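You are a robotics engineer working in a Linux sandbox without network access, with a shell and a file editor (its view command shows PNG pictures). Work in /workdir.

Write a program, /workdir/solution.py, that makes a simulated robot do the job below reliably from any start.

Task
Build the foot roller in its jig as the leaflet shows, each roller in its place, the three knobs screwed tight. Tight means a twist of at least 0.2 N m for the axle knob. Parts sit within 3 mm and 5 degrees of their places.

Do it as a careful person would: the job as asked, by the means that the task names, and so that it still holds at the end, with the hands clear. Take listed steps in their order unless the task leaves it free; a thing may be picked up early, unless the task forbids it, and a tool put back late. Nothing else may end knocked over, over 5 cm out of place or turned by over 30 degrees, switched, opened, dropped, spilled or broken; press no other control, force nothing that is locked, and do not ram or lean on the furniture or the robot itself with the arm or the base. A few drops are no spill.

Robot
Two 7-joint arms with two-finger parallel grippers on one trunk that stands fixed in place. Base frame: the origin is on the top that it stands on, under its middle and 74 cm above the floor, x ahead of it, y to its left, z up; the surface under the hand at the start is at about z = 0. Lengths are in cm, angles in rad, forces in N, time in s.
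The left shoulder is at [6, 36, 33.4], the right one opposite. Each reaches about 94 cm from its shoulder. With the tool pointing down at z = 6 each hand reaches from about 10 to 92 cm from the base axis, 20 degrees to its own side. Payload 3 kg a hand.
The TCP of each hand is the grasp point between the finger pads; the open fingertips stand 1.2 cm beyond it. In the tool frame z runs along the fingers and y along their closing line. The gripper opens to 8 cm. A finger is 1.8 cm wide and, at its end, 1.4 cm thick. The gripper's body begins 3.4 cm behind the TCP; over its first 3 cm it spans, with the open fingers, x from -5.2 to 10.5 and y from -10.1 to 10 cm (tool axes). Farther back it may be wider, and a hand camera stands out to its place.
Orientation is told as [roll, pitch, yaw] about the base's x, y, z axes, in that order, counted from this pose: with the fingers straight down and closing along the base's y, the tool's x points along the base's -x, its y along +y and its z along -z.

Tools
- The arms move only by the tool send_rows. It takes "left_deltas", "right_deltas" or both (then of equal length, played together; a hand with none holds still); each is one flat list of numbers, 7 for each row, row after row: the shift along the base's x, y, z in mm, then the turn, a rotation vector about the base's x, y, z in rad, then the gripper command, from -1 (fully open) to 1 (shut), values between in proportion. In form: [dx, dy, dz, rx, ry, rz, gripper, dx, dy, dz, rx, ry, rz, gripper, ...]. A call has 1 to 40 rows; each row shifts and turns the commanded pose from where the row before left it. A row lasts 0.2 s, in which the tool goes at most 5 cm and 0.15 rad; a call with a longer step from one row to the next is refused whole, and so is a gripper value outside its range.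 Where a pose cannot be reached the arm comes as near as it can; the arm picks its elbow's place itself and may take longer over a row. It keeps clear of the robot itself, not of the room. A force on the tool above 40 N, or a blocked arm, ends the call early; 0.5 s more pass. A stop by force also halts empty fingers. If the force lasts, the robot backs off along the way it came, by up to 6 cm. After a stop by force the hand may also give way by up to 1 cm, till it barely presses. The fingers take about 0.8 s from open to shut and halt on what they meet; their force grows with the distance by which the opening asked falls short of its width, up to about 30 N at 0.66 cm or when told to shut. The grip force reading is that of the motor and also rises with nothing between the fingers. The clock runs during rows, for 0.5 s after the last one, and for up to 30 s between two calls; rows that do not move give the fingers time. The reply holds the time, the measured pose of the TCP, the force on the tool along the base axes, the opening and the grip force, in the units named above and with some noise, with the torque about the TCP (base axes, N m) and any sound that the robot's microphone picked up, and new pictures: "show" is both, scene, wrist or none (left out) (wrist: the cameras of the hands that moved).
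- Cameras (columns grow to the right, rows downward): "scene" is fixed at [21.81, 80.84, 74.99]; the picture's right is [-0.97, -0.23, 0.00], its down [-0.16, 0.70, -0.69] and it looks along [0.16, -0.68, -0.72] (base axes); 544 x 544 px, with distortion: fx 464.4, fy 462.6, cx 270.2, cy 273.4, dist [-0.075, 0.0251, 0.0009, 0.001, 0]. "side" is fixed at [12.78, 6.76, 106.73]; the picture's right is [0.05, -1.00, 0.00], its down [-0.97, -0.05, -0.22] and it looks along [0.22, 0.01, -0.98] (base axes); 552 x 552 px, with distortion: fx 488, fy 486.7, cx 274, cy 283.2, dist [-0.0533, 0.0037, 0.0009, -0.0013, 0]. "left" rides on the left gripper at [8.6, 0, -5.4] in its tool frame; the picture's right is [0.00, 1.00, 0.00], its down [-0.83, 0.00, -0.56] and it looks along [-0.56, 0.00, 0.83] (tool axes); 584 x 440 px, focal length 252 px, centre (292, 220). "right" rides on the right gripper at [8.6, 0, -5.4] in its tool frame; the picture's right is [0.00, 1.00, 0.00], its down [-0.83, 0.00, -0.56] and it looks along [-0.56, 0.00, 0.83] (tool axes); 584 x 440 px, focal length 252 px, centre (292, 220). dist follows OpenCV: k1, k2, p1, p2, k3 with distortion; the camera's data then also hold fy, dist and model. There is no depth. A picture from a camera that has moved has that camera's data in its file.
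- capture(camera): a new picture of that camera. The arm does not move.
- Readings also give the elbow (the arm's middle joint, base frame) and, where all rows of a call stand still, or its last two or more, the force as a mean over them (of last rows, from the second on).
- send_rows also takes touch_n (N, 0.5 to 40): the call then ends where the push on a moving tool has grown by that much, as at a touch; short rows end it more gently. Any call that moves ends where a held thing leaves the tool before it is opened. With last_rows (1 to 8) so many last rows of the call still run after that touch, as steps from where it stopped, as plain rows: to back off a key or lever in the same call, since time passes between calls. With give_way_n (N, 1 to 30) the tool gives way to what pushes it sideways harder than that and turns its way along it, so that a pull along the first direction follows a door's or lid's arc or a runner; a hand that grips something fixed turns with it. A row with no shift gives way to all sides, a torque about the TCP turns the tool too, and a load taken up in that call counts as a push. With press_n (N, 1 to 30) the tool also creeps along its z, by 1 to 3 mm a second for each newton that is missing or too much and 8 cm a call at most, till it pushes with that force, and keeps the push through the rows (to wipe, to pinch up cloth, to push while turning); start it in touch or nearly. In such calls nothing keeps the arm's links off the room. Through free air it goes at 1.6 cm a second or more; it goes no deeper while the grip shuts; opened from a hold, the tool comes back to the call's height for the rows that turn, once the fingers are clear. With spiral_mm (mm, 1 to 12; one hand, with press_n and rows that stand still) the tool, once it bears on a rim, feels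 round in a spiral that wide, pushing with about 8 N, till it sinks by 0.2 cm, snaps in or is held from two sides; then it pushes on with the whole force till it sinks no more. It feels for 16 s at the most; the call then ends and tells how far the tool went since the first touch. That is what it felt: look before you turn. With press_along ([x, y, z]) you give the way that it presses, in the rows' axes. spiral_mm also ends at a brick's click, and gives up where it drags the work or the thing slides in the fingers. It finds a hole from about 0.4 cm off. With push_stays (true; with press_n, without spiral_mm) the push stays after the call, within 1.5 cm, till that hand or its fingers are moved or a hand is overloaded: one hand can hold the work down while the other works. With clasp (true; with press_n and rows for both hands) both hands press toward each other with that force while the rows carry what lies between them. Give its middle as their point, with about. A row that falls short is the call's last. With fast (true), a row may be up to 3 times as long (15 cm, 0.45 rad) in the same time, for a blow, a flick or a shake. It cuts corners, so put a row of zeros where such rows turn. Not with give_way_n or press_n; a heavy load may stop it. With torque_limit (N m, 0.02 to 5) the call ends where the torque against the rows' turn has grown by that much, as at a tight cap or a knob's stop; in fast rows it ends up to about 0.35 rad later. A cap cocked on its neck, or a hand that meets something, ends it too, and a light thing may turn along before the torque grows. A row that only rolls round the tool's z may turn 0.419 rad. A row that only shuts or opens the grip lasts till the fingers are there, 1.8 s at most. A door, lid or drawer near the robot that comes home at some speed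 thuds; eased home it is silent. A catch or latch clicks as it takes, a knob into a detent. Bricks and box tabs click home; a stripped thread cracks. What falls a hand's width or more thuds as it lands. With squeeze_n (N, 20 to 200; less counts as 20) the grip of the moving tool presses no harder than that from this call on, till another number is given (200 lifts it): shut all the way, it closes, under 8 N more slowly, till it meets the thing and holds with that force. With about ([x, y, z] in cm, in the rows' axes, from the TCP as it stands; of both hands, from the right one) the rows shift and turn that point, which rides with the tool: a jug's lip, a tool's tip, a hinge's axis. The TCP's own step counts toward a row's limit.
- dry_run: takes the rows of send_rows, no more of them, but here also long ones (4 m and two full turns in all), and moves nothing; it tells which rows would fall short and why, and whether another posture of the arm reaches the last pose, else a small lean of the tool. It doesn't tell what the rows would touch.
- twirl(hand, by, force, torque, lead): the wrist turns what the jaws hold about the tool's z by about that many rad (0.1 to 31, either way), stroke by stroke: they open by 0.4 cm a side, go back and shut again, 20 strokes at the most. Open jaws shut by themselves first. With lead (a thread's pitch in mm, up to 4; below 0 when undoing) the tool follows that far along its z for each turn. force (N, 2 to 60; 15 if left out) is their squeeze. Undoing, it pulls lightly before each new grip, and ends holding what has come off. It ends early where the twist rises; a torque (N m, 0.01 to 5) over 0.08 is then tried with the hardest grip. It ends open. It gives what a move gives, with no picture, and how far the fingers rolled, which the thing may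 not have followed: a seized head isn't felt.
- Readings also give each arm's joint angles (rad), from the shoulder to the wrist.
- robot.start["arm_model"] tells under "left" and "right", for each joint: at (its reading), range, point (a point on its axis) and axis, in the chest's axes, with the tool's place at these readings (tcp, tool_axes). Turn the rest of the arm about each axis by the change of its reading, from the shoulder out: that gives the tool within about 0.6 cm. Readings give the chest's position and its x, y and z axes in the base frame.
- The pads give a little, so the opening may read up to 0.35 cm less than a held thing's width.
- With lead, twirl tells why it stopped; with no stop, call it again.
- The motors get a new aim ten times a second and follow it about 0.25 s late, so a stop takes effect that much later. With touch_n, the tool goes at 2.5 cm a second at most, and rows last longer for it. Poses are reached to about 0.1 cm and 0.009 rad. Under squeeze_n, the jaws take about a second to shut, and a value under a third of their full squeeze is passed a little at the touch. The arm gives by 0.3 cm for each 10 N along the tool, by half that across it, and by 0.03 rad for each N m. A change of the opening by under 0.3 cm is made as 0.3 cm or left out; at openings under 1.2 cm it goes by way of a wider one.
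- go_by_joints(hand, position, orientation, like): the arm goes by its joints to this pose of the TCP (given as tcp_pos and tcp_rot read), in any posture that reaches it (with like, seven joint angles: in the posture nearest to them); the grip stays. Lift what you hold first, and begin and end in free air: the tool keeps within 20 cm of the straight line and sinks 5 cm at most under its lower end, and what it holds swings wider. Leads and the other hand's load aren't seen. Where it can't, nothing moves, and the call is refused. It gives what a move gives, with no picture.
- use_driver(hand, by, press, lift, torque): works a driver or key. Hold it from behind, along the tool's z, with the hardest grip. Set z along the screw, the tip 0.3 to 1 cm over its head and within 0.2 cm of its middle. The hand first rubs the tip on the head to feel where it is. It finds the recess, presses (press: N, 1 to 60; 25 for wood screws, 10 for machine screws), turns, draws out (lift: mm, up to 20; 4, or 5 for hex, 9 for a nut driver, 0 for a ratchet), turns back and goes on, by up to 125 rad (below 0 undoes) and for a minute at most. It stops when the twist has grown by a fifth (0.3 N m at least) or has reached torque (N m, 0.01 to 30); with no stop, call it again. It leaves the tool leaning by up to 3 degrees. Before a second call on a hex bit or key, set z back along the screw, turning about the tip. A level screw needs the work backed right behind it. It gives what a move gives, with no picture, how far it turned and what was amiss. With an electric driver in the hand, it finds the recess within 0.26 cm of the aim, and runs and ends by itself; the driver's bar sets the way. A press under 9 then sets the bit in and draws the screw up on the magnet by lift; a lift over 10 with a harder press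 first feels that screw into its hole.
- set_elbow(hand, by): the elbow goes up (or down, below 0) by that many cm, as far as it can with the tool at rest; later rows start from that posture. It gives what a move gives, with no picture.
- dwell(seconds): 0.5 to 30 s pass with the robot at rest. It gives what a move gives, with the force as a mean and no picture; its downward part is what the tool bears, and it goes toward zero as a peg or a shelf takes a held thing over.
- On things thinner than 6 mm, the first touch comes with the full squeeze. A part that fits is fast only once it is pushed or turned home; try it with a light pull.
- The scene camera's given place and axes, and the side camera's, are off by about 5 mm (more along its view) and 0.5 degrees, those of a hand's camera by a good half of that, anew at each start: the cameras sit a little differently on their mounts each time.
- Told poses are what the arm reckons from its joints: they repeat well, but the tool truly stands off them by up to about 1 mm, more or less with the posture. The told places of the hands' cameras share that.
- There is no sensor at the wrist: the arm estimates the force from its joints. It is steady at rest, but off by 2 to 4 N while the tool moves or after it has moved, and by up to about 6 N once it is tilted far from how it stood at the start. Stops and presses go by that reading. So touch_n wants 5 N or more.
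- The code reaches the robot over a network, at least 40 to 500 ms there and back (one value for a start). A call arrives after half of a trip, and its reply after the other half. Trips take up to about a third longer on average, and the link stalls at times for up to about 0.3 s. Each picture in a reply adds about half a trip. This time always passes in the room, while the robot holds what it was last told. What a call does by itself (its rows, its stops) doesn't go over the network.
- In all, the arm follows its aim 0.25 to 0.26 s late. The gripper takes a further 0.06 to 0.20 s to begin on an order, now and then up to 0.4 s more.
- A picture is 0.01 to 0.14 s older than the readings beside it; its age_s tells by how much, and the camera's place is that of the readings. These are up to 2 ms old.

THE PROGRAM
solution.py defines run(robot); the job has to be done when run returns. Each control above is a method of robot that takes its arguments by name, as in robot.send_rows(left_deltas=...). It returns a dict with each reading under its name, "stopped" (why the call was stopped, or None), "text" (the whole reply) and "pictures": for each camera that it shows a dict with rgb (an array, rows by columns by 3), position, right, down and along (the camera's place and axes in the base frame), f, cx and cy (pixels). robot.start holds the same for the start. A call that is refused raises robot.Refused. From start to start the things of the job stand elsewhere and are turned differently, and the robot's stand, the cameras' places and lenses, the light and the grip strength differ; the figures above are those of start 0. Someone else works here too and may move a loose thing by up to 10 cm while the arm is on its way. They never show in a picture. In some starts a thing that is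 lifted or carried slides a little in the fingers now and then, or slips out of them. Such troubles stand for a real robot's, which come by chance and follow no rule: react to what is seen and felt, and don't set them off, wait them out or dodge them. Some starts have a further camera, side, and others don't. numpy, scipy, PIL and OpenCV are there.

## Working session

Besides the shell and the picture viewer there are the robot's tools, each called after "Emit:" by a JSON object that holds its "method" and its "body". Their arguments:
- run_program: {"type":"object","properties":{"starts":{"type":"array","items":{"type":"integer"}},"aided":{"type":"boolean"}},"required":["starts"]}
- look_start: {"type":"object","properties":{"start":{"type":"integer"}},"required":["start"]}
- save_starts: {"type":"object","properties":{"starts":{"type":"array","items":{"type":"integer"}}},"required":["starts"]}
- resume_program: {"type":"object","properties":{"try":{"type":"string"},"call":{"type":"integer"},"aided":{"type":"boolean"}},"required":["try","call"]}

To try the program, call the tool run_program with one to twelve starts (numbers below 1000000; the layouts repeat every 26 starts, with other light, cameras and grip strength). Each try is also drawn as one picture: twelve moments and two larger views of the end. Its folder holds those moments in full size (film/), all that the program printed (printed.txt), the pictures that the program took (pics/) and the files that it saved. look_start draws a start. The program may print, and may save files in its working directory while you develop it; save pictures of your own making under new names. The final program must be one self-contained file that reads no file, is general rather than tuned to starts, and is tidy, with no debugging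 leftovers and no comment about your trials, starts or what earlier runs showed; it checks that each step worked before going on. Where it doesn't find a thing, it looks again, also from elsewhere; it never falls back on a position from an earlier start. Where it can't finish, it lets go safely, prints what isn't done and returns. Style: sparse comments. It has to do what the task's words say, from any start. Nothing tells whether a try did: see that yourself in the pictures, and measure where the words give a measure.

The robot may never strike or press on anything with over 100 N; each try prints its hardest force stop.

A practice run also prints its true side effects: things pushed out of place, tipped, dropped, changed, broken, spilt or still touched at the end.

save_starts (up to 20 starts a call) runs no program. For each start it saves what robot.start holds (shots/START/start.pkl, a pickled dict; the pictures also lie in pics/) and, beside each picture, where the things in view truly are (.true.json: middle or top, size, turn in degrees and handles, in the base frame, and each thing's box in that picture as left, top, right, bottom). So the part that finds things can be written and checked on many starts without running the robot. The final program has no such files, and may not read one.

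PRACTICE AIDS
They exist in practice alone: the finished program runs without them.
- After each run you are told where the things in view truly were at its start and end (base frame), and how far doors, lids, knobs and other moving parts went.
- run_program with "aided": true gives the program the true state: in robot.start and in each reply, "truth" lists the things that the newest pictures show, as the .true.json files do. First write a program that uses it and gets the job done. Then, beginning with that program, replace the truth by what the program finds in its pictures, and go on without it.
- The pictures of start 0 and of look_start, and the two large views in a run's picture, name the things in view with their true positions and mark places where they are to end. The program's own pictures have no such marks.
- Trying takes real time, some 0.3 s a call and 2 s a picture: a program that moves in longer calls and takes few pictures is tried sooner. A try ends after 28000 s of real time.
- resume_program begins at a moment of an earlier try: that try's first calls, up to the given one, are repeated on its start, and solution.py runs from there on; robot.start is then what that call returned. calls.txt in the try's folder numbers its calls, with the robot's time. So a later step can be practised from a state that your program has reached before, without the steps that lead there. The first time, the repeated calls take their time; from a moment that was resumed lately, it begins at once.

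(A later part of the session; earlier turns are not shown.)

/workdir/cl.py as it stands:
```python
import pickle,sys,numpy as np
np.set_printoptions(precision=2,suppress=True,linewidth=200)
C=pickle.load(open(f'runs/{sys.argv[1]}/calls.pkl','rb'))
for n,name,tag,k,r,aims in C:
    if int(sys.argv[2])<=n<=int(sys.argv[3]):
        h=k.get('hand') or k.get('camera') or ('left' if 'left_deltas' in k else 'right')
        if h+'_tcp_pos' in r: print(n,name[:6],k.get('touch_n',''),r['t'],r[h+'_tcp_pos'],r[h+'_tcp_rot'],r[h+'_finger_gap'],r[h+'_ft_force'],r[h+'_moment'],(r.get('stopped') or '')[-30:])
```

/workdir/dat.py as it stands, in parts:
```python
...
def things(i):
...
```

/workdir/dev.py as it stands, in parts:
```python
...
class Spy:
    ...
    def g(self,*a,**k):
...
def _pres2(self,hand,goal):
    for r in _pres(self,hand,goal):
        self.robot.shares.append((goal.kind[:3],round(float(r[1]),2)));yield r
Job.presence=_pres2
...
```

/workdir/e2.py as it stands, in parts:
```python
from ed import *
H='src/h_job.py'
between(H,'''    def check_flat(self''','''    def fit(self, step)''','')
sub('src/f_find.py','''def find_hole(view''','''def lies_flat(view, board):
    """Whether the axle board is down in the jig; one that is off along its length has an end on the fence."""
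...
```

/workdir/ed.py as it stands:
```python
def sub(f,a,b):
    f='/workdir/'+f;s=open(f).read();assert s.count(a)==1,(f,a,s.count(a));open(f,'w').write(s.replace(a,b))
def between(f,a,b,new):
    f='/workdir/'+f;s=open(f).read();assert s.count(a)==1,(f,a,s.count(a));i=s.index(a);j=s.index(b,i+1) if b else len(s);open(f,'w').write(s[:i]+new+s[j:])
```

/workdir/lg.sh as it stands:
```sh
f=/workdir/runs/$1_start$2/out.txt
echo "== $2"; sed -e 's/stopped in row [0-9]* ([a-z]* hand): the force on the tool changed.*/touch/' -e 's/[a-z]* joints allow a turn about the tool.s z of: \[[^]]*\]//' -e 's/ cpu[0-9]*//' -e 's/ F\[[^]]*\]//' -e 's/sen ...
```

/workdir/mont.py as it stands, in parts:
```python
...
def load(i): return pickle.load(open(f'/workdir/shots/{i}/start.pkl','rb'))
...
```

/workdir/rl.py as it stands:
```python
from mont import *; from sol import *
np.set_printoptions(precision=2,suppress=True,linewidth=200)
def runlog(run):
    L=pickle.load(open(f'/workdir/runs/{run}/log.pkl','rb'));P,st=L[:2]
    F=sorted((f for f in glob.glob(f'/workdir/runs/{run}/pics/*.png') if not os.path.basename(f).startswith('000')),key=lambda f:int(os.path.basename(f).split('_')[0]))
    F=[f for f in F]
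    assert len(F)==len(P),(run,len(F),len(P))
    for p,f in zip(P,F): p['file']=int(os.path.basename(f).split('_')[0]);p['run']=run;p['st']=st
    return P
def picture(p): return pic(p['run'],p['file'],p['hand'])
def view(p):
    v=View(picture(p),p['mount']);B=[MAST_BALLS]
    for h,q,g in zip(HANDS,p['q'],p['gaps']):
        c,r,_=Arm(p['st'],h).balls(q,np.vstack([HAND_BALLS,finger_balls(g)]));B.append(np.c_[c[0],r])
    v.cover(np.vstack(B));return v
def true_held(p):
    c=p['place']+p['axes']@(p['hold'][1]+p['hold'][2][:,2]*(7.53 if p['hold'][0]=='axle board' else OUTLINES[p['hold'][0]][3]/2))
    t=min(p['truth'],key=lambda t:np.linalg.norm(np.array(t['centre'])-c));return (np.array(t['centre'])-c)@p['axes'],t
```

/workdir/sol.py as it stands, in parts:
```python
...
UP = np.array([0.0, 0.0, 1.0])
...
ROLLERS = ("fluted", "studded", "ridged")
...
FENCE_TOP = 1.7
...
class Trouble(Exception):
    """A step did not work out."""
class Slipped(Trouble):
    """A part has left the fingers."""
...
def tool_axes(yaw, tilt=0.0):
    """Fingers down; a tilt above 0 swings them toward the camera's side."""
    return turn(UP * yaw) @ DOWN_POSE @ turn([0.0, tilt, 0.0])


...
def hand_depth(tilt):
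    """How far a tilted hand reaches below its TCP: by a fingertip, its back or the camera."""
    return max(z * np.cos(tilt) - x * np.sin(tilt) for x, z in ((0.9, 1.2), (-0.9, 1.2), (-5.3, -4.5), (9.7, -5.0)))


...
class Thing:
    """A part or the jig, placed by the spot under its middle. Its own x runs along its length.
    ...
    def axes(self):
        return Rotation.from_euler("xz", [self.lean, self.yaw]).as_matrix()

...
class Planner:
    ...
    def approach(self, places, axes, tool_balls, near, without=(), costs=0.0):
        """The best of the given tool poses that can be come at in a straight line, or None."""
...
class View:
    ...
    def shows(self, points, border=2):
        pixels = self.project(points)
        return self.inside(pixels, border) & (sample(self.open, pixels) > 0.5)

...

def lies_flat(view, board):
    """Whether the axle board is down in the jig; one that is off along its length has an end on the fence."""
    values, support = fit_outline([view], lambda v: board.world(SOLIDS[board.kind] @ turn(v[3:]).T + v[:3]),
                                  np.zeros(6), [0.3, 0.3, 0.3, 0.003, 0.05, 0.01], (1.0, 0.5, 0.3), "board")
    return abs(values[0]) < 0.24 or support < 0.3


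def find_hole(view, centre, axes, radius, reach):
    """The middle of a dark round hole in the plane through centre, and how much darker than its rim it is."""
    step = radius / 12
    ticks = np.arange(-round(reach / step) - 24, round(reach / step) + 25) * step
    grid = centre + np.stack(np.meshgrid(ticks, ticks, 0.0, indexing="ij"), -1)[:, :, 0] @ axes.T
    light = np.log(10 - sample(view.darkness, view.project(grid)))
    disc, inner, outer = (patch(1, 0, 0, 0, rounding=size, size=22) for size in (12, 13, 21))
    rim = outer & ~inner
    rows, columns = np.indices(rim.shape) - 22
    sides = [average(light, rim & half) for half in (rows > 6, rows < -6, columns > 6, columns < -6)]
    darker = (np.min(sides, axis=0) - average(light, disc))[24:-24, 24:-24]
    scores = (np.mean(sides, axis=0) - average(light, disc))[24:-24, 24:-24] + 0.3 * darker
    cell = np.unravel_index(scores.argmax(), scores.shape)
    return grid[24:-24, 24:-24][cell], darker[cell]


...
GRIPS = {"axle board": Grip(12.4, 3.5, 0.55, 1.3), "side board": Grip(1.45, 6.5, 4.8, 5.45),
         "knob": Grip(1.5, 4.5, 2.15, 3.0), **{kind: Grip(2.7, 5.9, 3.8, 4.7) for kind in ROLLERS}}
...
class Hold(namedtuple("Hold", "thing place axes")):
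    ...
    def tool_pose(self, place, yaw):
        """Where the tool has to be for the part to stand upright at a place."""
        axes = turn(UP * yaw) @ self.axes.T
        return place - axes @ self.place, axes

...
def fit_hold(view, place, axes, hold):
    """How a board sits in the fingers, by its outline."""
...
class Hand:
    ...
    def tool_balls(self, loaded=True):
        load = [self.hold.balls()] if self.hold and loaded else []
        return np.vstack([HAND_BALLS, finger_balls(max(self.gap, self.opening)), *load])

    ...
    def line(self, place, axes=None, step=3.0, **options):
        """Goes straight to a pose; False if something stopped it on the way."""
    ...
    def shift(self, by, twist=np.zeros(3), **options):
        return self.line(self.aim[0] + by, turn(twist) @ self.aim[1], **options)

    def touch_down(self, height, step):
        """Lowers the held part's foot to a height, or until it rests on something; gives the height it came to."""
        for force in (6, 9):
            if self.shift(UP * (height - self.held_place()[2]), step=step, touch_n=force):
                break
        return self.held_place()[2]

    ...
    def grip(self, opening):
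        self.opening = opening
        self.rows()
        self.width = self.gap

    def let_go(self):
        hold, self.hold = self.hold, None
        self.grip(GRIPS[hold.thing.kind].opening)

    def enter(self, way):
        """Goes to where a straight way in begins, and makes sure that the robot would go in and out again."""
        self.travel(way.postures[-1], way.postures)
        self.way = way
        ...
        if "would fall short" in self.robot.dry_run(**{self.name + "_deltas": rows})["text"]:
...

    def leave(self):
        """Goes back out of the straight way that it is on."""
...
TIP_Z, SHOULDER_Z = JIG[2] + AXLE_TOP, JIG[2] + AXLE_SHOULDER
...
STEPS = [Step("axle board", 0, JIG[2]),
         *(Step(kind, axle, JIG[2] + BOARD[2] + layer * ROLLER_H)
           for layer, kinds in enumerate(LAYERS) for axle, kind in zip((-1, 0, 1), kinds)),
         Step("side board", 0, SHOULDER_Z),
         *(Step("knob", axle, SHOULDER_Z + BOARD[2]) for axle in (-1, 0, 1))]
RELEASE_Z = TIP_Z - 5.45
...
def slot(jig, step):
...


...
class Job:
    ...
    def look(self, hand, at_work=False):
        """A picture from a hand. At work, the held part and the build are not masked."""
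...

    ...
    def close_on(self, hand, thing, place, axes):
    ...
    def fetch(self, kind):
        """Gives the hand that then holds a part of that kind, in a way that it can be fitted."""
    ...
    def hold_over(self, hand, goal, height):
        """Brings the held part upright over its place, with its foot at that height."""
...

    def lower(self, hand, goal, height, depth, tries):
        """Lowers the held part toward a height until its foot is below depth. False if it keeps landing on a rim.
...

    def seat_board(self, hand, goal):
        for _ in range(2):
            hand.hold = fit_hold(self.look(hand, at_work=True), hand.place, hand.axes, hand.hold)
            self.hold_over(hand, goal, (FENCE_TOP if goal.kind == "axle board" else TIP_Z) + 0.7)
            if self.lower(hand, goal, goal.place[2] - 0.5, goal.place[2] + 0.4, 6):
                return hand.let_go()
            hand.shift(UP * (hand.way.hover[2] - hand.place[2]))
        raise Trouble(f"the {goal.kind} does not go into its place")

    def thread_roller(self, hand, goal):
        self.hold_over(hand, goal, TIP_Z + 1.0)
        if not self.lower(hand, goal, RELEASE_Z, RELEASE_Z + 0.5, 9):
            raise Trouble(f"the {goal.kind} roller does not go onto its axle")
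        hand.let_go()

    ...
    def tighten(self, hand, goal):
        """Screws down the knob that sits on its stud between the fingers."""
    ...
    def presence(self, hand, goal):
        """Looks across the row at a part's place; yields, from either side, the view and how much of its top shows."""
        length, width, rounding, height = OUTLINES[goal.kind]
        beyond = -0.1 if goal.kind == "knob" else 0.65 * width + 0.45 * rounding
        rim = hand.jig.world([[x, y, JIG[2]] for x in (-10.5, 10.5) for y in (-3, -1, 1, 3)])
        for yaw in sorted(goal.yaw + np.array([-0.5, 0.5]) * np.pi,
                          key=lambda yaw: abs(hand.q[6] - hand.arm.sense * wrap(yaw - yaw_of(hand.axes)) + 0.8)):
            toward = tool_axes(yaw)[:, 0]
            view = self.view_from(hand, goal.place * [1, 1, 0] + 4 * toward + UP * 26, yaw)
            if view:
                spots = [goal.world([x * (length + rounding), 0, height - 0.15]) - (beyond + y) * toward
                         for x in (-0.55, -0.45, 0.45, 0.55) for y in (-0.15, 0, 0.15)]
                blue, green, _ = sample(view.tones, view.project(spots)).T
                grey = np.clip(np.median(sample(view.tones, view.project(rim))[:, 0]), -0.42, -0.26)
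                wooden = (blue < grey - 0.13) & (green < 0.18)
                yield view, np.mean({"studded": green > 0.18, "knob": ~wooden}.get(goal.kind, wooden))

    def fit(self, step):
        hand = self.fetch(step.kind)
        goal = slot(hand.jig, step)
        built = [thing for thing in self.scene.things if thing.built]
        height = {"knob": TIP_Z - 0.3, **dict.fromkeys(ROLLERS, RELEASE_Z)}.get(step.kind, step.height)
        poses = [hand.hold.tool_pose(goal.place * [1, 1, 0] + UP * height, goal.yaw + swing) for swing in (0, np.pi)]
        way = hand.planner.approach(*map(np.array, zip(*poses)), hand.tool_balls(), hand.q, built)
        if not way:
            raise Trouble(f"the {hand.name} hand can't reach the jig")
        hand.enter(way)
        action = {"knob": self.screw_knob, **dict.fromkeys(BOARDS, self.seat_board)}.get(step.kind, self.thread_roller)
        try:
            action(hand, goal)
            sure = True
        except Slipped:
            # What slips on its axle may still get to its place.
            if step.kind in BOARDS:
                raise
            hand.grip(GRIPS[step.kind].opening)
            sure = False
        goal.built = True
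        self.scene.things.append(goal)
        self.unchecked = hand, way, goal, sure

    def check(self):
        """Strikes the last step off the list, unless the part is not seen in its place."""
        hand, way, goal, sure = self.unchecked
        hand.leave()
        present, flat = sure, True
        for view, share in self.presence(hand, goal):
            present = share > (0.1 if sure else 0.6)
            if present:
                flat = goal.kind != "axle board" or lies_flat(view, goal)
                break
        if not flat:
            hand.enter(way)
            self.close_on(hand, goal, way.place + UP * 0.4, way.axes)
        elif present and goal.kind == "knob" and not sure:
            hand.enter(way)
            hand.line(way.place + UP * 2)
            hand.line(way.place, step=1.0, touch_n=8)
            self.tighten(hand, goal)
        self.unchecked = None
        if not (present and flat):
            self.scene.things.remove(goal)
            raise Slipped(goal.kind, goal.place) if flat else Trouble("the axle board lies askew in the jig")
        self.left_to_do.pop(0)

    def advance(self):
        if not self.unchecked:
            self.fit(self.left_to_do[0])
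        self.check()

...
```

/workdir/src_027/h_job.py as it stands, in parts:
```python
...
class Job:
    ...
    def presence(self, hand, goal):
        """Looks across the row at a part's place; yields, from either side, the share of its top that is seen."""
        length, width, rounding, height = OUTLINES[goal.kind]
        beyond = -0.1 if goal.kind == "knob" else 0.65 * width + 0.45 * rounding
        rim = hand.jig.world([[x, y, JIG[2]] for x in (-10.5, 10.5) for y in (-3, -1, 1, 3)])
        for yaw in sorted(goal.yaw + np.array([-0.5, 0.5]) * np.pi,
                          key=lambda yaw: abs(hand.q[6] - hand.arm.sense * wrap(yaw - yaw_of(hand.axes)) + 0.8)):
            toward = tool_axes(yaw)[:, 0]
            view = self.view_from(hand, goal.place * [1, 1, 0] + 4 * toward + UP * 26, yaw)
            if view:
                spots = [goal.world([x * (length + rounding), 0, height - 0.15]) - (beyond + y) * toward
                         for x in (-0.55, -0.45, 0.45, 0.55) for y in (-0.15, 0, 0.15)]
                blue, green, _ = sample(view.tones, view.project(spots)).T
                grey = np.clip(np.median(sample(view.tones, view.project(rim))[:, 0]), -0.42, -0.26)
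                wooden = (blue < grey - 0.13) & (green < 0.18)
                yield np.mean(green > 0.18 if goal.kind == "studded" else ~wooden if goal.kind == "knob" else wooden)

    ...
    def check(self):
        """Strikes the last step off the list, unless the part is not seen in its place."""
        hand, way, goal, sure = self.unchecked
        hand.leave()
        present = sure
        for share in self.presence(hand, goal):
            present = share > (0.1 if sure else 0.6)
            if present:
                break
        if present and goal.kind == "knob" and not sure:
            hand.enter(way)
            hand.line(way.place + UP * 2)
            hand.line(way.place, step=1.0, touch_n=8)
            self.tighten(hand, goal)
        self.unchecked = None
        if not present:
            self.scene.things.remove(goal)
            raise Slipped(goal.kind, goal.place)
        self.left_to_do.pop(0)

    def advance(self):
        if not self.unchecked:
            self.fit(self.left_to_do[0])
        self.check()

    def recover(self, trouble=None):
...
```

Emit:
{"method": "run_program", "body": {"starts": [69,30,53,42], "aided": true}}

```text
start 69: the program ran to its end; ended at 230 s after 126 calls; force stops 0; side effects: none; picture: runs/028_start69/film.png
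truly, at the start (base frame, cm): axle board middle [27.1, 51.2, 7.5], turned -126.0 degrees; side board middle [42.8, 39.7, 0.8], turned 94.0 degrees; fluted roller middle [42.0, -17.5, 1.8], turned 90.0 degrees; studded roller middle [22.5, 35.2, 1.8], turned -87.0 degrees; fluted roller middle [39.9, -4.0, 1.8], turned -137.0 degrees; studded roller middle [37.6, -27.8, 1.8], turned 122.0 degrees; ridged roller middle [15.9, -19.3, 1.8], turned -172.0 degrees; studded roller middle [32.2, 0.0, 1.8], turned -100.0 degrees; fluted roller middle [11.4, 4.9, 1.8], turned 98.0 degrees; studded roller middle [25.4, 4.6, 1.8], turned -98.0 degrees; fluted roller middle [22.8, -8.4, 1.8], turned 159.0 degrees; axle knob middle [44.8, 23.7, 0.9], turned 171.0 degrees; axle knob middle [27.3, 15.4, 0.9], turned -16.0 degrees; axle knob middle [27.8, -29.0, 0.9], turned -137.0 degrees; foot roller leaflet middle [66.5, 12.1, 13.3], turned -88.0 degrees
truly, at the end (base frame, cm): axle board middle [37.5, 16.1, 8.3], turned -90.0 degrees; side board middle [42.8, 39.7, 0.8], turned 94.0 degrees; fluted roller middle [42.0, -17.5, 1.8], turned 90.0 degrees; studded roller middle [22.5, 35.2, 1.8], turned -87.0 degrees; fluted roller middle [39.9, -4.0, 1.8], turned -137.0 degrees; studded roller middle [37.6, -27.8, 1.8], turned 122.0 degrees; ridged roller middle [15.9, -19.3, 1.8], turned -172.0 degrees; studded roller middle [32.2, 0.0, 1.8], turned -100.0 degrees; fluted roller middle [11.4, 4.9, 1.8], turned 98.0 degrees; studded roller middle [25.4, 4.6, 1.8], turned -98.0 degrees; fluted roller middle [37.5, 10.2, 4.2], turned 69.0 degrees; axle knob middle [44.8, 23.7, 0.9], turned 171.0 degrees; axle knob middle [27.3, 15.4, 0.9], turned -16.0 degrees; axle knob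 middle [27.8, -29.0, 0.9], turned -137.0 degrees

start 30: the program ran to its end; ended at 604 s after 320 calls; force stops 0; side effects: none; picture: runs/028_start30/film.png
truly, at the start (base frame, cm): axle board middle [25.5, 55.3, 7.5], turned -79.0 degrees; side board middle [38.8, 41.5, 0.8], turned 68.0 degrees; fluted roller middle [49.1, 10.5, 1.8], turned -22.0 degrees; studded roller middle [10.0, 11.1, 1.8], turned -101.0 degrees; fluted roller middle [55.3, -16.5, 1.8], turned 40.0 degrees; studded roller middle [44.3, -1.1, 1.8], turned -86.0 degrees; ridged roller middle [14.3, -4.9, 1.8], turned 137.0 degrees; studded roller middle [26.0, -13.0, 1.8], turned 76.0 degrees; fluted roller middle [38.0, -2.0, 1.8], turned -1.0 degrees; studded roller middle [39.6, -11.8, 1.8], turned -36.0 degrees; fluted roller middle [7.0, -17.8, 1.8], turned -97.0 degrees; axle knob middle [49.1, 26.4, 0.9], turned 91.0 degrees; axle knob middle [31.4, 1.0, 0.9], turned 97.0 degrees; axle knob middle [27.1, 10.0, 0.9], turned 149.0 degrees; foot roller leaflet middle [66.1, 15.0, 13.3], turned -89.0 degrees
truly, at the end (base frame, cm): axle board middle [17.8, 55.4, 1.6], turned -82.0 degrees; side board middle [38.8, 41.5, 0.8], turned 68.0 degrees; fluted roller middle [49.1, 10.5, 1.8], turned -22.0 degrees; studded roller middle [10.0, 11.1, 1.8], turned -101.0 degrees; fluted roller middle [55.3, -16.5, 1.8], turned 40.0 degrees; studded roller middle [44.3, -1.1, 1.8], turned -86.0 degrees; ridged roller middle [14.3, -4.9, 1.8], turned 137.0 degrees; studded roller middle [26.0, -13.0, 1.8], turned 76.0 degrees; fluted roller middle [38.0, -2.0, 1.8], turned -1.0 degrees; studded roller middle [39.6, -11.8, 1.8], turned -36.0 degrees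; fluted roller middle [7.0, -17.8, 1.8], turned -97.0 degrees; axle knob middle [49.1, 26.4, 0.9], turned 91.0 degrees; axle knob middle [31.4, 1.0, 0.9], turned 97.0 degrees; axle knob middle [27.1, 10.0, 0.9], turned 149.0 degrees

start 53: the program ran to its end; ended at 129 s after 87 calls; force stops 0; side effects: none; picture: runs/028_start53/film.png
truly, at the start (base frame, cm): axle board middle [17.9, 15.1, 7.5], turned -59.0 degrees; side board middle [49.8, 25.0, 0.8], turned 105.0 degrees; fluted roller middle [46.3, -13.5, 1.8], turned -7.0 degrees; studded roller middle [23.8, -36.7, 1.8], turned 169.0 degrees; fluted roller middle [29.2, -48.9, 1.8], turned -49.0 degrees; studded roller middle [56.3, -41.2, 1.8], turned -49.0 degrees; ridged roller middle [25.6, -10.1, 1.8], turned -12.0 degrees; studded roller middle [31.9, -22.9, 1.8], turned 45.0 degrees; fluted roller middle [13.5, -20.3, 1.8], turned 72.0 degrees; studded roller middle [47.1, 2.8, 1.8], turned 177.0 degrees; fluted roller middle [48.6, -47.1, 1.8], turned -143.0 degrees; axle knob middle [13.4, -4.0, 0.9], turned -179.0 degrees; axle knob middle [21.3, -1.1, 0.9], turned 137.0 degrees; axle knob middle [39.0, 11.3, 0.9], turned -114.0 degrees; foot roller leaflet middle [64.9, -9.1, 13.3], turned -95.0 degrees
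truly, at the end (base frame, cm): axle board middle [37.5, -3.8, 8.7], turned -90.0 degrees; side board middle [49.8, 25.0, 0.8], turned 105.0 degrees; fluted roller middle [37.4, -9.5, 4.3], turned -65.0 degrees; studded roller middle [23.8, -36.7, 1.8], turned 169.0 degrees; fluted roller middle [29.2, -48.9, 1.8], turned -49.0 degrees; studded roller middle [56.3, -41.2, 1.8], turned -49.0 degrees; ridged roller middle [25.6, -10.1, 1.8], turned -12.0 degrees; studded roller middle [31.9, -22.9, 1.8], turned 45.0 degrees; fluted roller middle [13.5, -20.3, 1.8], turned 72.0 degrees; studded roller middle [47.1, 2.8, 1.8], turned 177.0 degrees; fluted roller middle [48.6, -47.1, 1.8], turned -143.0 degrees; axle knob middle [13.4, -4.0, 0.9], turned -179.0 degrees; axle knob middle [21.3, -1.1, 0.9], turned 137.0 degrees; axle knob middle [39.0, 11.3, 0.9], turned -114.0 degrees

start 42: the program ran to its end; ended at 124 s after 82 calls; force stops 0; side effects: none; picture: runs/028_start42/film.png
truly, at the start (base frame, cm): axle board middle [26.8, 41.8, 7.5], turned -107.0 degrees; side board middle [21.3, 21.6, 0.8], turned 2.0 degrees; fluted roller middle [39.4, -33.2, 1.8], turned 52.0 degrees; studded roller middle [22.8, -14.2, 1.8], turned -152.0 degrees; fluted roller middle [28.5, 7.2, 1.8], turned -162.0 degrees; studded roller middle [21.4, 13.2, 1.8], turned 160.0 degrees; ridged roller middle [14.6, -22.1, 1.8], turned 43.0 degrees; studded roller middle [53.8, -21.2, 1.8], turned -135.0 degrees; fluted roller middle [33.7, -9.4, 1.8], turned -177.0 degrees; studded roller middle [24.1, -26.0, 1.8], turned -51.0 degrees; fluted roller middle [16.8, 5.6, 1.8], turned -2.0 degrees; axle knob middle [42.1, 21.1, 0.9], turned -118.0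 degrees; axle knob middle [42.3, 32.8, 0.9], turned -149.0 degrees; axle knob middle [29.3, -19.4, 0.9], turned 24.0 degrees; foot roller leaflet middle [57.9, 9.2, 13.3], turned -91.0 degrees
truly, at the end (base frame, cm): axle board middle [37.5, 6.4, 8.7], turned -90.0 degrees; side board middle [21.3, 21.6, 0.8], turned 2.0 degrees; fluted roller middle [39.4, -33.2, 1.8], turned 52.0 degrees; studded roller middle [22.8, -14.2, 1.8], turned -152.0 degrees; fluted roller middle [37.5, 0.7, 4.3], turned -69.0 degrees; studded roller middle [21.4, 13.2, 1.8], turned 160.0 degrees; ridged roller middle [14.6, -22.1, 1.8], turned 43.0 degrees; studded roller middle [53.8, -21.2, 1.8], turned -135.0 degrees; fluted roller middle [33.7, -9.4, 1.8], turned -177.0 degrees; studded roller middle [24.1, -26.0, 1.8], turned -51.0 degrees; fluted roller middle [16.8, 5.6, 1.8], turned -2.0 degrees; axle knob middle [42.1, 21.1, 0.9], turned -118.0 degrees; axle knob middle [42.3, 32.8, 0.9], turned -149.0 degrees; axle knob middle [29.3, -19.4, 0.9], turned 24.0 degrees
```

```bash
cd /workdir && for s in 69 53 42; do sh lg.sh 028 $s | tail -n +8; done; sh lg.sh 028 30 | sed -n 8,50p
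```

```text
#42 t87 pic16 fit axle board,0,0.8
#42 t87 pic16 take left axle board@[26.66 50.94] cost6.8 tilt0.30 yaw-2.2
  #59 pic19 inhand axle board err(tool) [-0.05  0.01  0.02] tilt 2 yaw -91.0 vs 89.8
  #61 {'touch_n': 6} [37.51 16.17  1.13] gap 0.95 touch
  #62 {'touch_n': 9} [37.52 16.18  1.12] gap 0.95 touch
INJECT 0.3 1.1246202906898102
FLAT (array([ 0.79, -0.15,  0.03,  0.  , -0.04, -0.  ]), np.float64(0.8467741935483871))
Trying again: the axle board lies askew in the jig.
#71 t142 pic20 recover the axle board lies askew in the jig
#72 t143 pic20 set_aside left
  #79 {'touch_n': 6} [45.99 64.02 -0.39] gap 0.95 touch
#82 t162 pic20 fit axle board,0,0.8
#82 t162 pic20 take left axle board@[46. 64.] cost3.2 tilt0.00 yaw-0.5
  #97 pic23 inhand axle board err(tool) [ 0.07  0.05 -0.  ] tilt 0 yaw -90.0 vs 90.0
  #99 {'touch_n': 6} [37.53 16.    0.76] gap 0.97 touch
  #100 {'touch_n': 9} [37.56 16.    0.73] gap 0.97 touch
FLAT (array([-0.02, -0.03, -0.02,  0.  , -0.01, -0.  ]), np.float64(0.8617886178861789))
#104 t193 pic24 fit fluted,-1,2.4
#104 t193 pic24 take left fluted@[22.73 -8.71] cost0.1 tilt0.00 yaw-0.0
  #120 {'touch_n': 6} [37.57 10.23 13.2 ] gap 4.34 touch
The foot roller is built and its three knobs are tight.
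END 126 229.9 17.412618016 low shares []
#34 t58 pic13 fit axle board,0,0.8
#34 t58 pic13 take right axle board@[17.54 14.81] cost3.3 tilt0.00 yaw2.1
  #51 pic16 inhand axle board err(tool) [-0.08 -0.03 -0.  ] tilt 0 yaw -90.0 vs 89.9
  #53 {'touch_n': 6} [37.42 -3.48  1.19] gap 0.97 touch
  #54 {'touch_n': 9} [37.44 -3.51  1.17] gap 0.97 touch
INJECT 0.5 1.1659480562473892
FLAT (array([ 0.02,  0.16,  0.06, -0.  , -0.03,  0.  ]), np.float64(0.6115702479338843))
#58 t92 pic17 fit fluted,-1,2.4
#58 t92 pic17 take right fluted@[ 46.39 -13.37] cost0.0 tilt0.00 yaw2.6
  #74 {'touch_n': 6} [37.49 -9.7  13.48] gap 4.37 touch
  #75 {'touch_n': 9} [37.49 -9.7  13.47] gap 4.37 touch
  #78 {'touch_n': 6} [37.43 -9.88 13.46] gap 4.37 touch
  #79 {'touch_n': 9} [37.44 -9.87 13.45] gap 4.37 touch
The foot roller is built and its three knobs are tight.
END 87 128.6 12.811045614 low shares []
#33 t53 pic13 fit axle board,0,0.8
#33 t53 pic13 take right axle board@[26.7  41.46] cost9.0 tilt0.30 yaw2.1
  #50 pic16 inhand axle board err(tool) [ 0.06  0.04 -0.01] tilt 0 yaw -90.0 vs 89.9
  #52 {'touch_n': 6} [37.48  6.52  1.21] gap 0.94 touch
  #53 {'touch_n': 9} [37.44  6.5   1.1 ] gap 0.94 touch
INJECT 0.5 1.1023905672042353
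FLAT (array([ 0.02, -0.12, -0.06,  0.  , -0.03, -0.  ]), np.float64(0.6774193548387096))
#57 t92 pic17 fit fluted,-1,2.4
#57 t92 pic17 take right fluted@[28.48  7.28] cost0.0 tilt0.00 yaw0.0
  #73 {'touch_n': 6} [37.49  0.29 13.47] gap 4.28 touch
  #74 {'touch_n': 9} [37.48  0.3  13.46] gap 4.28 touch
The foot roller is built and its three knobs are tight.
END 82 123.6 15.102554161 low shares []
#41 t75 pic16 fit axle board,0,0.8
#41 t75 pic16 take left axle board@[24.72 55.11] cost7.3 tilt0.30 yaw-2.2
  take -> False
#46 t86 pic17 take left axle board@[25.55 55.33] cost6.3 tilt0.30 yaw-1.4
  #59 POSTURE [-0.7  -0.53 -0.04  2.87  0.17  0.98 -2.43] [-0.   -0.58  0.    2.86 -0.    0.86 -2.26]
  #59 go_by_joints {} [29.72 54.07  9.46] gap 0.0 stopped (left hand): the held thing left the tool; the commanded pose is now the measured 
Trying again: the axle board part slipped out of the fingers.
#60 t103 pic19 recover the axle board part slipped out of the fingers
#76 t129 pic25 fit axle board,0,0.8
  #90 POSTURE [ 0.7  -0.01 -0.7   1.69 -0.01  1.45 -2.25] [-0.   -0.    0.    1.69 -0.    1.45 -2.26]
  #103 POSTURE [ 1.06  0.01 -0.16  1.96  0.    1.18 -3.26] [ 0.1   0.02  0.8   1.96 -0.01  1.17 -3.25]
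Trying again: no axle board part is in reach.
#112 t207 pic39 recover no axle board part is in reach
#112 t207 pic39 fit axle board,0,0.8
  #136 POSTURE [-0.07  0.01  0.37  1.95 -0.01  1.18 -3.24] [ 0.3   0.01  0.    1.96 -0.    1.17 -3.25]
Trying again: no axle board part is in reach.
#147 t273 pic53 recover no axle board part is in reach
#147 t273 pic53 fit axle board,0,0.8
  #148 POSTURE [ 0.11 -0.01  0.49  1.7   0.01  1.45 -2.27] [ 0.6  -0.    0.    1.69 -0.    1.45 -2.26]
  #170 POSTURE [-0.05  0.01  0.36  1.96 -0.01  1.18 -3.24] [ 0.3   0.01  0.    1.96 -0.    1.17 -3.25]
Trying again: no axle board part is in reach.
#181 t337 pic67 recover no axle board part is in reach
#181 t337 pic67 fit axle board,0,0.8
  #182 POSTURE [ 0.12 -0.01  0.48  1.69  0.01  1.45 -2.27] [ 0.6  -0.    0.    1.69 -0.    1.45 -2.26]
  #204 POSTURE [-0.04  0.02  0.35  1.95 -0.01  1.17 -3.24] [ 0.3   0.01  0.    1.96 -0.    1.17 -3.25]
Trying again: no axle board part is in reach.
#214 t400 pic81 recover no axle board part is in reach
#214 t400 pic81 fit axle board,0,0.8
Trying again: no axle board part is in reach.
#250 t469 pic95 recover no axle board part is in reach
#250 t469 pic95 fit axle board,0,0.8
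Trying again: no axle board part is in reach.
#286 t538 pic109 recover no axle board part is in reach
#286 t538 pic109 fit axle board,0,0.8
#320 t604 pic123 stop
#320 t604 pic123 recover
Stopped: no axle board part is in reach. Not fitted: axle board, fluted
END 320 604.2 148.31715712 low shares []
```

```bash
cd /workdir && cat runs/02[2-8]_start*/out.txt | grep -o "Trying again: the [a-z ]* part slipped" | sort | uniq -c; echo takes; cat runs/02[2-8]_start*/out.txt | grep -o " take [a-z]* [a-z ]*@" | cut -d' ' -f4- | sort | uniq -c; grep -l "board part slipped" runs/*/out.txt; cat t48.py; python3 cl.py 028_start30 47 60
```

```text
      3 Trying again: the axle board part slipped
     10 Trying again: the fluted part slipped
      8 Trying again: the knob part slipped
      1 Trying again: the side board part slipped
     11 Trying again: the studded part slipped
takes
     60 axle board@
    187 fluted@
    152 knob@
     42 ridged@
     36 side board@
    174 studded@
runs/016_start10/out.txt
runs/016_start3/out.txt
runs/023_start26/out.txt
runs/026_start72/out.txt
runs/026_start75/out.txt
runs/028_start30/out.txt
from rl import *
import sys
for run in sys.argv[1:]:
    print(run);last=None
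    for p in runlog(run):
        for t in p['truth'] or ():
            if os.environ.get('K','axle board') in t['name']:
                cur=(t['centre'],t['yaw'],t['tilt'])
                if cur!=last: print('  ',p['n'],p['tag'],p['file'],cur)
                last=cur
47 send_r  87.4 [26.2, 57.31, 21.62] [-0.002, -0.3, -2.164] 3.51 [-2.1, -2.3, 0.4] [0.29, -0.2, -0.17] 
48 go_by_  88.9 [25.03, 57.93, 21.57] [0.002, -0.297, -1.374] 3.51 [-0.9, -1.8, -0.3] [0.3, -0.17, 0.06] 
51 send_r  90.3 [25.28, 56.73, 17.57] [0.0, -0.299, -1.377] 3.51 [-0.2, -0.3, 0.5] [0.07, -0.29, 0.05] 
53 send_r  91.3 [25.32, 56.37, 16.83] [-0.002, -0.299, -1.377] 3.51 [-1.2, -0.9, 0.6] [0.3, -0.23, 0.12] 
54 send_r 8 93.4 [25.53, 55.25, 12.95] [-0.002, -0.299, -1.377] 3.51 [-0.8, -0.1, 0.4] [0.12, -0.25, -0.03] 
55 send_r  94.6 [25.53, 55.25, 12.96] [0.0, -0.299, -1.377] 0.94 [-1.0, 0.0, 0.5] [0.13, -0.28, 0.0] 
56 send_r  95.4 [25.5, 55.19, 13.94] [-0.002, -0.299, -1.377] 0.94 [-3.2, -1.2, -2.9] [0.13, -0.46, -0.12] 
57 send_r  96.7 [25.07, 57.57, 21.7] [-0.002, -0.299, -1.377] 0.94 [-0.3, -1.2, -0.7] [0.08, -0.19, -0.1] 
58 go_by_  99.6 [59.5, -19.47, 24.99] [0.002, 0.003, -0.51] 8.0 [0.5, 1.4, -0.6] [0.03, 0.09, -0.03] 
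59 go_by_  101.6 [29.74, 54.08, 22.42] [-0.009, -0.23, -1.59] 0.0 [-2.6, -1.5, -0.2] [0.18, -0.25, -0.05] d pose is now the measured one
60 send_r  103.2 [29.63, 54.14, 22.33] [-0.01, -0.23, -1.586] 0.0 [-1.4, -1.7, 0.8] [0.22, -0.12, 0.03] 
```

```bash
cd /workdir && python3 t48.py 026_start72 026_start75 028_start30 016_start10 016_start3 2>&1 | cut -c1-100; for r in 026_start72 026_start75 016_start10 016_start3 023_start26; do grep -B2 "board part slipped" runs/$r/out.txt | cut -c1-130 | head -3; done; python3 - <<'E'
import pickle,glob,re,numpy as np
# time from grip to slip
for d in sorted(glob.glob('/workdir/runs/02[2-8]_start*')):
    try: C=pickle.load(open(d+'/calls.pkl','rb'))
    except: continue
    out=[];g={}
    for n,name,tag,k,r,aims in C:
        h=k.get('hand') or ('left' if 'left_deltas' in k else 'right')
        if name=='send_rows' and len(k[h+'_deltas'])==7 and k[h+'_deltas'][6]==1 and not any(k[h+'_deltas'][:6]): g[h]=(r['t'],r[h+'_finger_gap'])
        if 'left the tool' in (r.get('stopped') or '') and h in g: out.append((round(r['t']-g[h][0],1),g[h][1],round(r[h+'_tcp_pos'][2])))
    print(d[-11:],out)
E
```

```text
026_start72
   4 survey 5 ([27.3, 41.9, 7.5], -71.0, 0)
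   89 take 108 ([62.0, -36.0, 7.5], 135.0, 0)
   101 seat_board 122 ([37.5, 16.0, 14.8], -90.0, 0)
   107 view_from 129 ([37.5, 16.0, 8.3], -90.0, 0)
   169 view_from 198 ([37.5, 15.9, 8.3], -90.0, 0)
   251 view_from 287 ([37.5, 16.0, 8.3], -90.0, 0)
   290 view_from 329 ([37.5, 15.9, 8.3], -90.0, 0)
   364 view_from 410 ([37.5, 16.0, 8.3], -90.0, 0)
   440 view_from 493 ([37.5, 15.9, 8.3], -90.0, 0)
026_start75
   6 survey 7 ([27.7, 3.6, 7.5], 88.0, 0)
   67 recover 84 ([27.2, 3.7, 7.5], 88.0, 0)
   84 seat_board 104 ([37.5, -23.9, 14.5], 90.0, 0)
   91 view_from 112 ([37.5, -24.0, 8.3], 90.0, 0)
   171 view_from 203 ([37.5, -23.9, 8.3], 90.0, 0)
   234 view_from 271 ([37.5, -24.0, 8.3], 90.0, 0)
   490 take 541 ([37.4, -24.0, 8.3], 90.0, 0)
   540 view_from 595 ([37.5, -23.9, 8.3], 90.0, 0)
   570 view_from 627 ([37.5, -24.0, 8.3], 90.0, 0)
028_start30
   5 survey 6 ([25.5, 55.3, 7.5], -79.0, 0)
   63 recover 79 ([17.8, 55.4, 1.6], -82.0, 100)
016_start10
   4 survey 5 ([24.4, 37.3, 7.5], 96.0, 0)
   60 recover 77 ([46.8, 19.3, 7.5], 86.0, 0)
   74 seat_board 93 ([37.5, 16.0, 14.8], -90.0, 0)
   81 view_from 101 ([37.5, 16.0, 8.3], -90.0, 0)
   100 view_from 124 ([37.5, 16.1, 8.3], -90.0, 0)
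   150 view_from 180 ([37.5, 16.0, 8.3], -90.0, 0)
   221 view_from 257 ([37.5, 16.1, 8.3], -90.0, 0)
   242 view_from 280 ([37.5, 16.0, 8.3], -90.0, 0)
016_start3
   4 survey 5 ([16.2, 6.3, 7.5], 166.0, 0)
   79 recover 99 ([23.2, 4.1, 7.5], 175.0, 0)
   94 seat_board 117 ([37.4, -14.0, 14.9], -90.0, 0)
   101 view_from 125 ([37.5, -14.0, 8.3], -90.0, 0)
   225 view_from 264 ([37.5, -14.1, 8.3], -90.0, 0)
   270 view_from 312 ([37.5, -14.0, 8.3], -90.0, 0)
   350 view_from 397 ([37.5, -14.1, 8.3], -90.0, 0)
   401 view_from 453 ([37.5, -14.0, 8.3], -90.0, 0)
   460 view_from 517 ([37.4, -14.0, 8.3], -90.0, 0)
  #302 POSTURE [ 0.16 -0.23 -0.21  2.6  -0.07  0.77  1.69] [ 0.3  -0.21  0.    2.53 -0.    0.82  0.69]
  #302 go_by_joints {} [48.23 37.97 21.87] F[-0.3, -1.2, 1.6] gap 0.0 stopped (left hand): the held thing left the tool; the comma
Trying again: the side board part slipped out of the fingers.
#52 t100 cpu16 pic19 take right axle board@[27.7   3.68] cost3.2 tilt0.00 yaw1.5
  #63 send_rows {} [27.61  3.54  9.03] F[0.8, 1.0, -2.3] gap 0.0 stopped in row 3 (right hand): the held thing left the tool; the 
Trying again: the axle board part slipped out of the fingers.
#41 t73 cpu9 pic16 fit axle board,0,0.8
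#41 t73 cpu10 pic16 take right axle board@[24.36 37.44  0.  ] cost7.2 tilt0.00 yaw0.9
Trying again: the axle board part slipped out of the fingers.
  #76 POSTURE [ 1.14 -0.18 -0.02  2.56 -0.    0.76  1.15] [ 0.9  -0.21  0.    2.53  0.    0.82  0.69]
  #76 go_by_joints {} [25.21  3.43 10.8 ] F[0.1, -0.2, -1.4] gap 0.0 stopped (right hand): the held thing left the tool; the comma
Trying again: the axle board part slipped out of the fingers.
#40 t85 cpu12 pic16 take right axle board@[33.72 34.55] cost3.2 tilt0.00 yaw0.1
  #53 send_rows {} [33.74 34.49  9.1 ] F[-2.8, 0.9, -0.2] gap 0.0 stopped in row 3 (right hand): the held thing left the tool; the
Trying again: the axle board part slipped out of the fingers.
/022_start1 []
022_start11 []
022_start13 []
022_start14 []
022_start20 [(2.0, 4.38, 13)]
/022_start5 [(4.5, 4.31, 24), (2.1, 4.37, 12)]
023_start22 [(2.8, 4.32, 21)]
023_start24 [(4.7, 4.36, 22), (2.4, 4.38, 15), (2.7, 4.38, 20), (4.5, 4.33, 22), (2.6, 4.4, 19), (3.0, 4.4, 21), (2.8, 4.27, 20)]
023_start25 []
023_start26 [(3.1, 0.96, 22)]
023_start28 []
023_start30 [(2.1, 4.37, 13), (2.2, 4.33, 13)]
023_start33 []
023_start36 []
023_start41 []
023_start42 []
023_start45 [(2.8, 4.38, 17), (3.2, 4.29, 21)]
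023_start55 []
026_start24 []
026_start25 []
026_start41 []
026_start50 []
026_start53 []
026_start57 [(2.4, 4.35, 13), (2.5, 4.38, 14), (2.7, 4.32, 16)]
026_start60 []
026_start63 []
026_start66 [(2.4, 4.35, 13)]
026_start69 []
026_start72 [(5.1, 5.18, 23)]
026_start75 [(2.5, 0.95, 21), (2.5, 4.33, 14)]
027_start30 [(85.5, 2.5, 6)]
027_start42 []
027_start53 []
027_start60 []
027_start69 []
027_start72 []
028_start30 [(7.0, 0.94, 22)]
028_start42 []
028_start53 []
028_start69 []
```

```bash
cd /workdir && cat > e3.py <<'E'
from ed import *
H='src/h_job.py'
between('src/f_find.py','def lies_flat(view','def find_hole(view','')
sub(H,"""yields, from either side, the view and how much of its top shows.""","""yields, from either side, the share of its top that is seen.""")
sub(H,"yield view, np.mean(","yield np.mean(")
between(H,'''    def seat_board(self''','''    def thread_roller(''','''    def seat_board(self, hand, goal):
        """A board that lands on a rim may turn in the fingers, so it is looked at again and again."""
        rim, leeway, tries = (FENCE_TOP, 0.17, 2) if goal.kind == "axle board" else (TIP_Z, 0.4, 6)
        for _ in range(3):
            hand.hold = fit_hold(self.look(hand, at_work=True), hand.place, hand.axes, hand.hold)
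            self.hold_over(hand, goal, rim + 0.7)
            if self.lower(hand, goal, goal.place[2] - 0.5, goal.place[2] + leeway, tries):
                return hand.let_go()
            hand.shift(UP * (hand.way.hover[2] - hand.place[2]))
        raise Trouble(f"the {goal.kind} does not go into its place")

''')
between(H,'''    def fit(self, step)''','''        action = {''','''    def come_over(self, hand, poses):
        """Goes to where the best straight way down to one of these tool poses at the build begins."""
        built = [thing for thing in self.scene.things if thing.built]
        way = hand.planner.approach(*map(np.array, zip(*poses)), hand.tool_balls(), hand.q, built)
        if not way:
            raise Trouble(f"the {hand.name} hand can't reach the jig")
        hand.enter(way)
        return way

    def lies_flat(self, hand, goal):
        """Feels the middle axle's top with shut fingers: it is higher if an end of the board is on the fence."""
        top = goal.place * [1, 1, 0] + UP * (TIP_Z + hand_depth(0.0))
        hand.leave()
        hand.grip(0.0)
        self.come_over(hand, [(top, tool_axes(goal.yaw + swing)) for swing in (0, np.pi)])
        hand.line(top + UP * 1.5)
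        for force in (6, 9):
            hand.line(top - UP * 0.5, step=0.2, touch_n=force)
        flat = hand.place[2] < top[2] + 0.2
        hand.line(top + UP * 1.5)
        hand.grip(GRIPS[goal.kind].opening)
        return flat

    def fit(self, step):
        hand = self.fetch(step.kind)
        goal = slot(hand.jig, step)
        height = {"knob": TIP_Z - 0.3, **dict.fromkeys(ROLLERS, RELEASE_Z)}.get(step.kind, step.height)
        foot = goal.place * [1, 1, 0] + UP * height
        way = self.come_over(hand, [hand.hold.tool_pose(foot, goal.yaw + swing) for swing in (0, np.pi)])
''')
between(H,'''        present, flat = sure, True
''','''    def advance(''','''        present = sure
        for share in self.presence(hand, goal):
            present = share > (0.1 if sure else 0.6)
            if present:
                break
        trouble = None if present else Slipped(goal.kind, goal.place)
        if present and goal.kind == "axle board" and not self.lies_flat(hand, goal):
            self.close_on(hand, goal, goal.place + UP * (GRIPS[goal.kind].height + 0.4), hand.way.axes)
            trouble = Trouble("the axle board lies askew in the jig")
        if present and goal.kind == "knob" and not sure:
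            hand.enter(way)
            hand.line(way.place + UP * 2)
            hand.line(way.place, step=1.0, touch_n=8)
            self.tighten(hand, goal)
        self.unchecked = None
        if trouble:
            self.scene.things.remove(goal)
            raise trouble
        self.left_to_do.pop(0)

''')
E
python3 e3.py && sed -i 's/round(float(r\[1\]),2)/round(float(r),2)/' dev_plain.py && cp dev_plain.py dev.py && cat >> dev.py <<'E'
_seat=Job.seat_board;_n=[0]
def _seat2(self,hand,goal):
    _n[0]+=1
    if _n[0]>1: return _seat(self,hand,goal)
    hand.hold=fit_hold(self.look(hand,at_work=True),hand.place,hand.axes,hand.hold)
    off=0.25 if hand.name=='left' else -0.3
    self.hold_over(hand,Thing(goal.kind,goal.place+off*goal.axes[:,0],goal.yaw),FENCE_TOP+0.7)
    print('INJECT',off,hand.touch_down(0.3,0.2));hand.let_go()
Job.seat_board=_seat2
del STEPS[1:]
E
sh mk.sh; awk 'length>120' sol.py
```

```text
(no output)
```

Emit:
{"method": "run_program", "body": {"starts": [69,53,42], "aided": true}}

```text
start 69: the program ran to its end; ended at 244 s after 141 calls; force stops 0; side effects: none; picture: runs/029_start69/film.png
truly, at the start (base frame, cm): axle board middle [27.1, 51.2, 7.5], turned -126.0 degrees; side board middle [42.8, 39.7, 0.8], turned 94.0 degrees; fluted roller middle [42.0, -17.5, 1.8], turned 90.0 degrees; studded roller middle [22.5, 35.2, 1.8], turned -87.0 degrees; fluted roller middle [39.9, -4.0, 1.8], turned -137.0 degrees; studded roller middle [37.6, -27.8, 1.8], turned 122.0 degrees; ridged roller middle [15.9, -19.3, 1.8], turned -172.0 degrees; studded roller middle [32.2, 0.0, 1.8], turned -100.0 degrees; fluted roller middle [11.4, 4.9, 1.8], turned 98.0 degrees; studded roller middle [25.4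, 4.6, 1.8], turned -98.0 degrees; fluted roller middle [22.8, -8.4, 1.8], turned 159.0 degrees; axle knob middle [44.8, 23.7, 0.9], turned 171.0 degrees; axle knob middle [27.3, 15.4, 0.9], turned -16.0 degrees; axle knob middle [27.8, -29.0, 0.9], turned -137.0 degrees; foot roller leaflet middle [66.5, 12.1, 13.3], turned -88.0 degrees
truly, at the end (base frame, cm): axle board middle [37.4, 15.9, 8.3], turned -90.0 degrees; side board middle [42.8, 39.7, 0.8], turned 94.0 degrees; fluted roller middle [42.0, -17.5, 1.8], turned 90.0 degrees; studded roller middle [22.5, 35.2, 1.8], turned -87.0 degrees; fluted roller middle [39.9, -4.0, 1.8], turned -137.0 degrees; studded roller middle [37.6, -27.8, 1.8], turned 122.0 degrees; ridged roller middle [15.9, -19.3, 1.8], turned -172.0 degrees; studded roller middle [32.2, 0.0, 1.8], turned -100.0 degrees; fluted roller middle [11.4, 4.9, 1.8], turned 98.0 degrees; studded roller middle [25.4, 4.6, 1.8], turned -98.0 degrees; fluted roller middle [22.8, -8.4, 1.8], turned 159.0 degrees; axle knob middle [44.8, 23.7, 0.9], turned 171.0 degrees; axle knob middle [27.3, 15.4, 0.9], turned -16.0 degrees; axle knob middle [27.8, -29.0, 0.9], turned -137.0 degrees

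start 53: the program ran to its end; ended at 107 s after 68 calls; force stops 0; side effects: none; picture: runs/029_start53/film.png
truly, at the start (base frame, cm): axle board middle [17.9, 15.1, 7.5], turned -59.0 degrees; side board middle [49.8, 25.0, 0.8], turned 105.0 degrees; fluted roller middle [46.3, -13.5, 1.8], turned -7.0 degrees; studded roller middle [23.8, -36.7, 1.8], turned 169.0 degrees; fluted roller middle [29.2, -48.9, 1.8], turned -49.0 degrees; studded roller middle [56.3, -41.2, 1.8], turned -49.0 degrees; ridged roller middle [25.6, -10.1, 1.8], turned -12.0 degrees; studded roller middle [31.9, -22.9, 1.8], turned 45.0 degrees; fluted roller middle [13.5, -20.3, 1.8], turned 72.0 degrees; studded roller middle [47.1, 2.8, 1.8], turned 177.0 degrees; fluted roller middle [48.6, -47.1, 1.8], turned -143.0 degrees; axle knob middle [13.4, -4.0, 0.9], turned -179.0 degrees; axle knob middle [21.3, -1.1, 0.9], turned 137.0 degrees; axle knob middle [39.0, 11.3, 0.9], turned -114.0 degrees; foot roller leaflet middle [64.9, -9.1, 13.3], turned -95.0 degrees
truly, at the end (base frame, cm): axle board middle [37.5, -3.9, 8.3], turned -90.0 degrees; side board middle [49.8, 25.0, 0.8], turned 105.0 degrees; fluted roller middle [46.3, -13.5, 1.8], turned -7.0 degrees; studded roller middle [23.8, -36.7, 1.8], turned 169.0 degrees; fluted roller middle [29.2, -48.9, 1.8], turned -49.0 degrees; studded roller middle [56.3, -41.2, 1.8], turned -49.0 degrees; ridged roller middle [25.6, -10.1, 1.8], turned -12.0 degrees; studded roller middle [31.9, -22.9, 1.8], turned 45.0 degrees; fluted roller middle [13.5, -20.3, 1.8], turned 72.0 degrees; studded roller middle [47.1, 2.8, 1.8], turned 177.0 degrees; fluted roller middle [48.6, -47.1, 1.8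], turned -143.0 degrees; axle knob middle [13.4, -4.0, 0.9], turned -179.0 degrees; axle knob middle [21.3, -1.1, 0.9], turned 137.0 degrees; axle knob middle [39.0, 11.3, 0.9], turned -114.0 degrees

start 42: the program ran to its end; ended at 163 s after 110 calls; force stops 0; side effects: none; picture: runs/029_start42/film.png
truly, at the start (base frame, cm): axle board middle [26.8, 41.8, 7.5], turned -107.0 degrees; side board middle [21.3, 21.6, 0.8], turned 2.0 degrees; fluted roller middle [39.4, -33.2, 1.8], turned 52.0 degrees; studded roller middle [22.8, -14.2, 1.8], turned -152.0 degrees; fluted roller middle [28.5, 7.2, 1.8], turned -162.0 degrees; studded roller middle [21.4, 13.2, 1.8], turned 160.0 degrees; ridged roller middle [14.6, -22.1, 1.8], turned 43.0 degrees; studded roller middle [53.8, -21.2, 1.8], turned -135.0 degrees; fluted roller middle [33.7, -9.4, 1.8], turned -177.0 degrees; studded roller middle [24.1, -26.0, 1.8], turned -51.0 degrees; fluted roller middle [16.8, 5.6, 1.8], turned -2.0 degrees; axle knob middle [42.1, 21.1, 0.9], turned -118.0 degrees; axle knob middle [42.3, 32.8, 0.9], turned -149.0 degrees; axle knob middle [29.3, -19.4, 0.9], turned 24.0 degrees; foot roller leaflet middle [57.9, 9.2, 13.3], turned -91.0 degrees
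truly, at the end (base frame, cm): axle board middle [37.4, 6.0, 8.3], turned -90.0 degrees; side board middle [21.3, 21.6, 0.8], turned 2.0 degrees; fluted roller middle [39.4, -33.2, 1.8], turned 52.0 degrees; studded roller middle [22.8, -14.2, 1.8], turned -152.0 degrees; fluted roller middle [28.5, 7.2, 1.8], turned -162.0 degrees; studded roller middle [21.4, 13.2, 1.8], turned 160.0 degrees; ridged roller middle [14.6, -22.1, 1.8], turned 43.0 degrees; studded roller middle [53.8, -21.2, 1.8], turned -135.0 degrees; fluted roller middle [33.7, -9.4, 1.8], turned -177.0 degrees; studded roller middle [24.1, -26.0, 1.8], turned -51.0 degrees; fluted roller middle [16.8, 5.6, 1.8], turned -2.0 degrees; axle knob middle [42.1, 21.1, 0.9], turned -118.0 degrees; axle knob middle [42.3, 32.8, 0.9], turned -149.0 degrees; axle knob middle [29.3, -19.4, 0.9], turned 24.0 degrees; foot roller leaflet middle [57.9, 9.2, 13.3], turned -91.0 degrees
```

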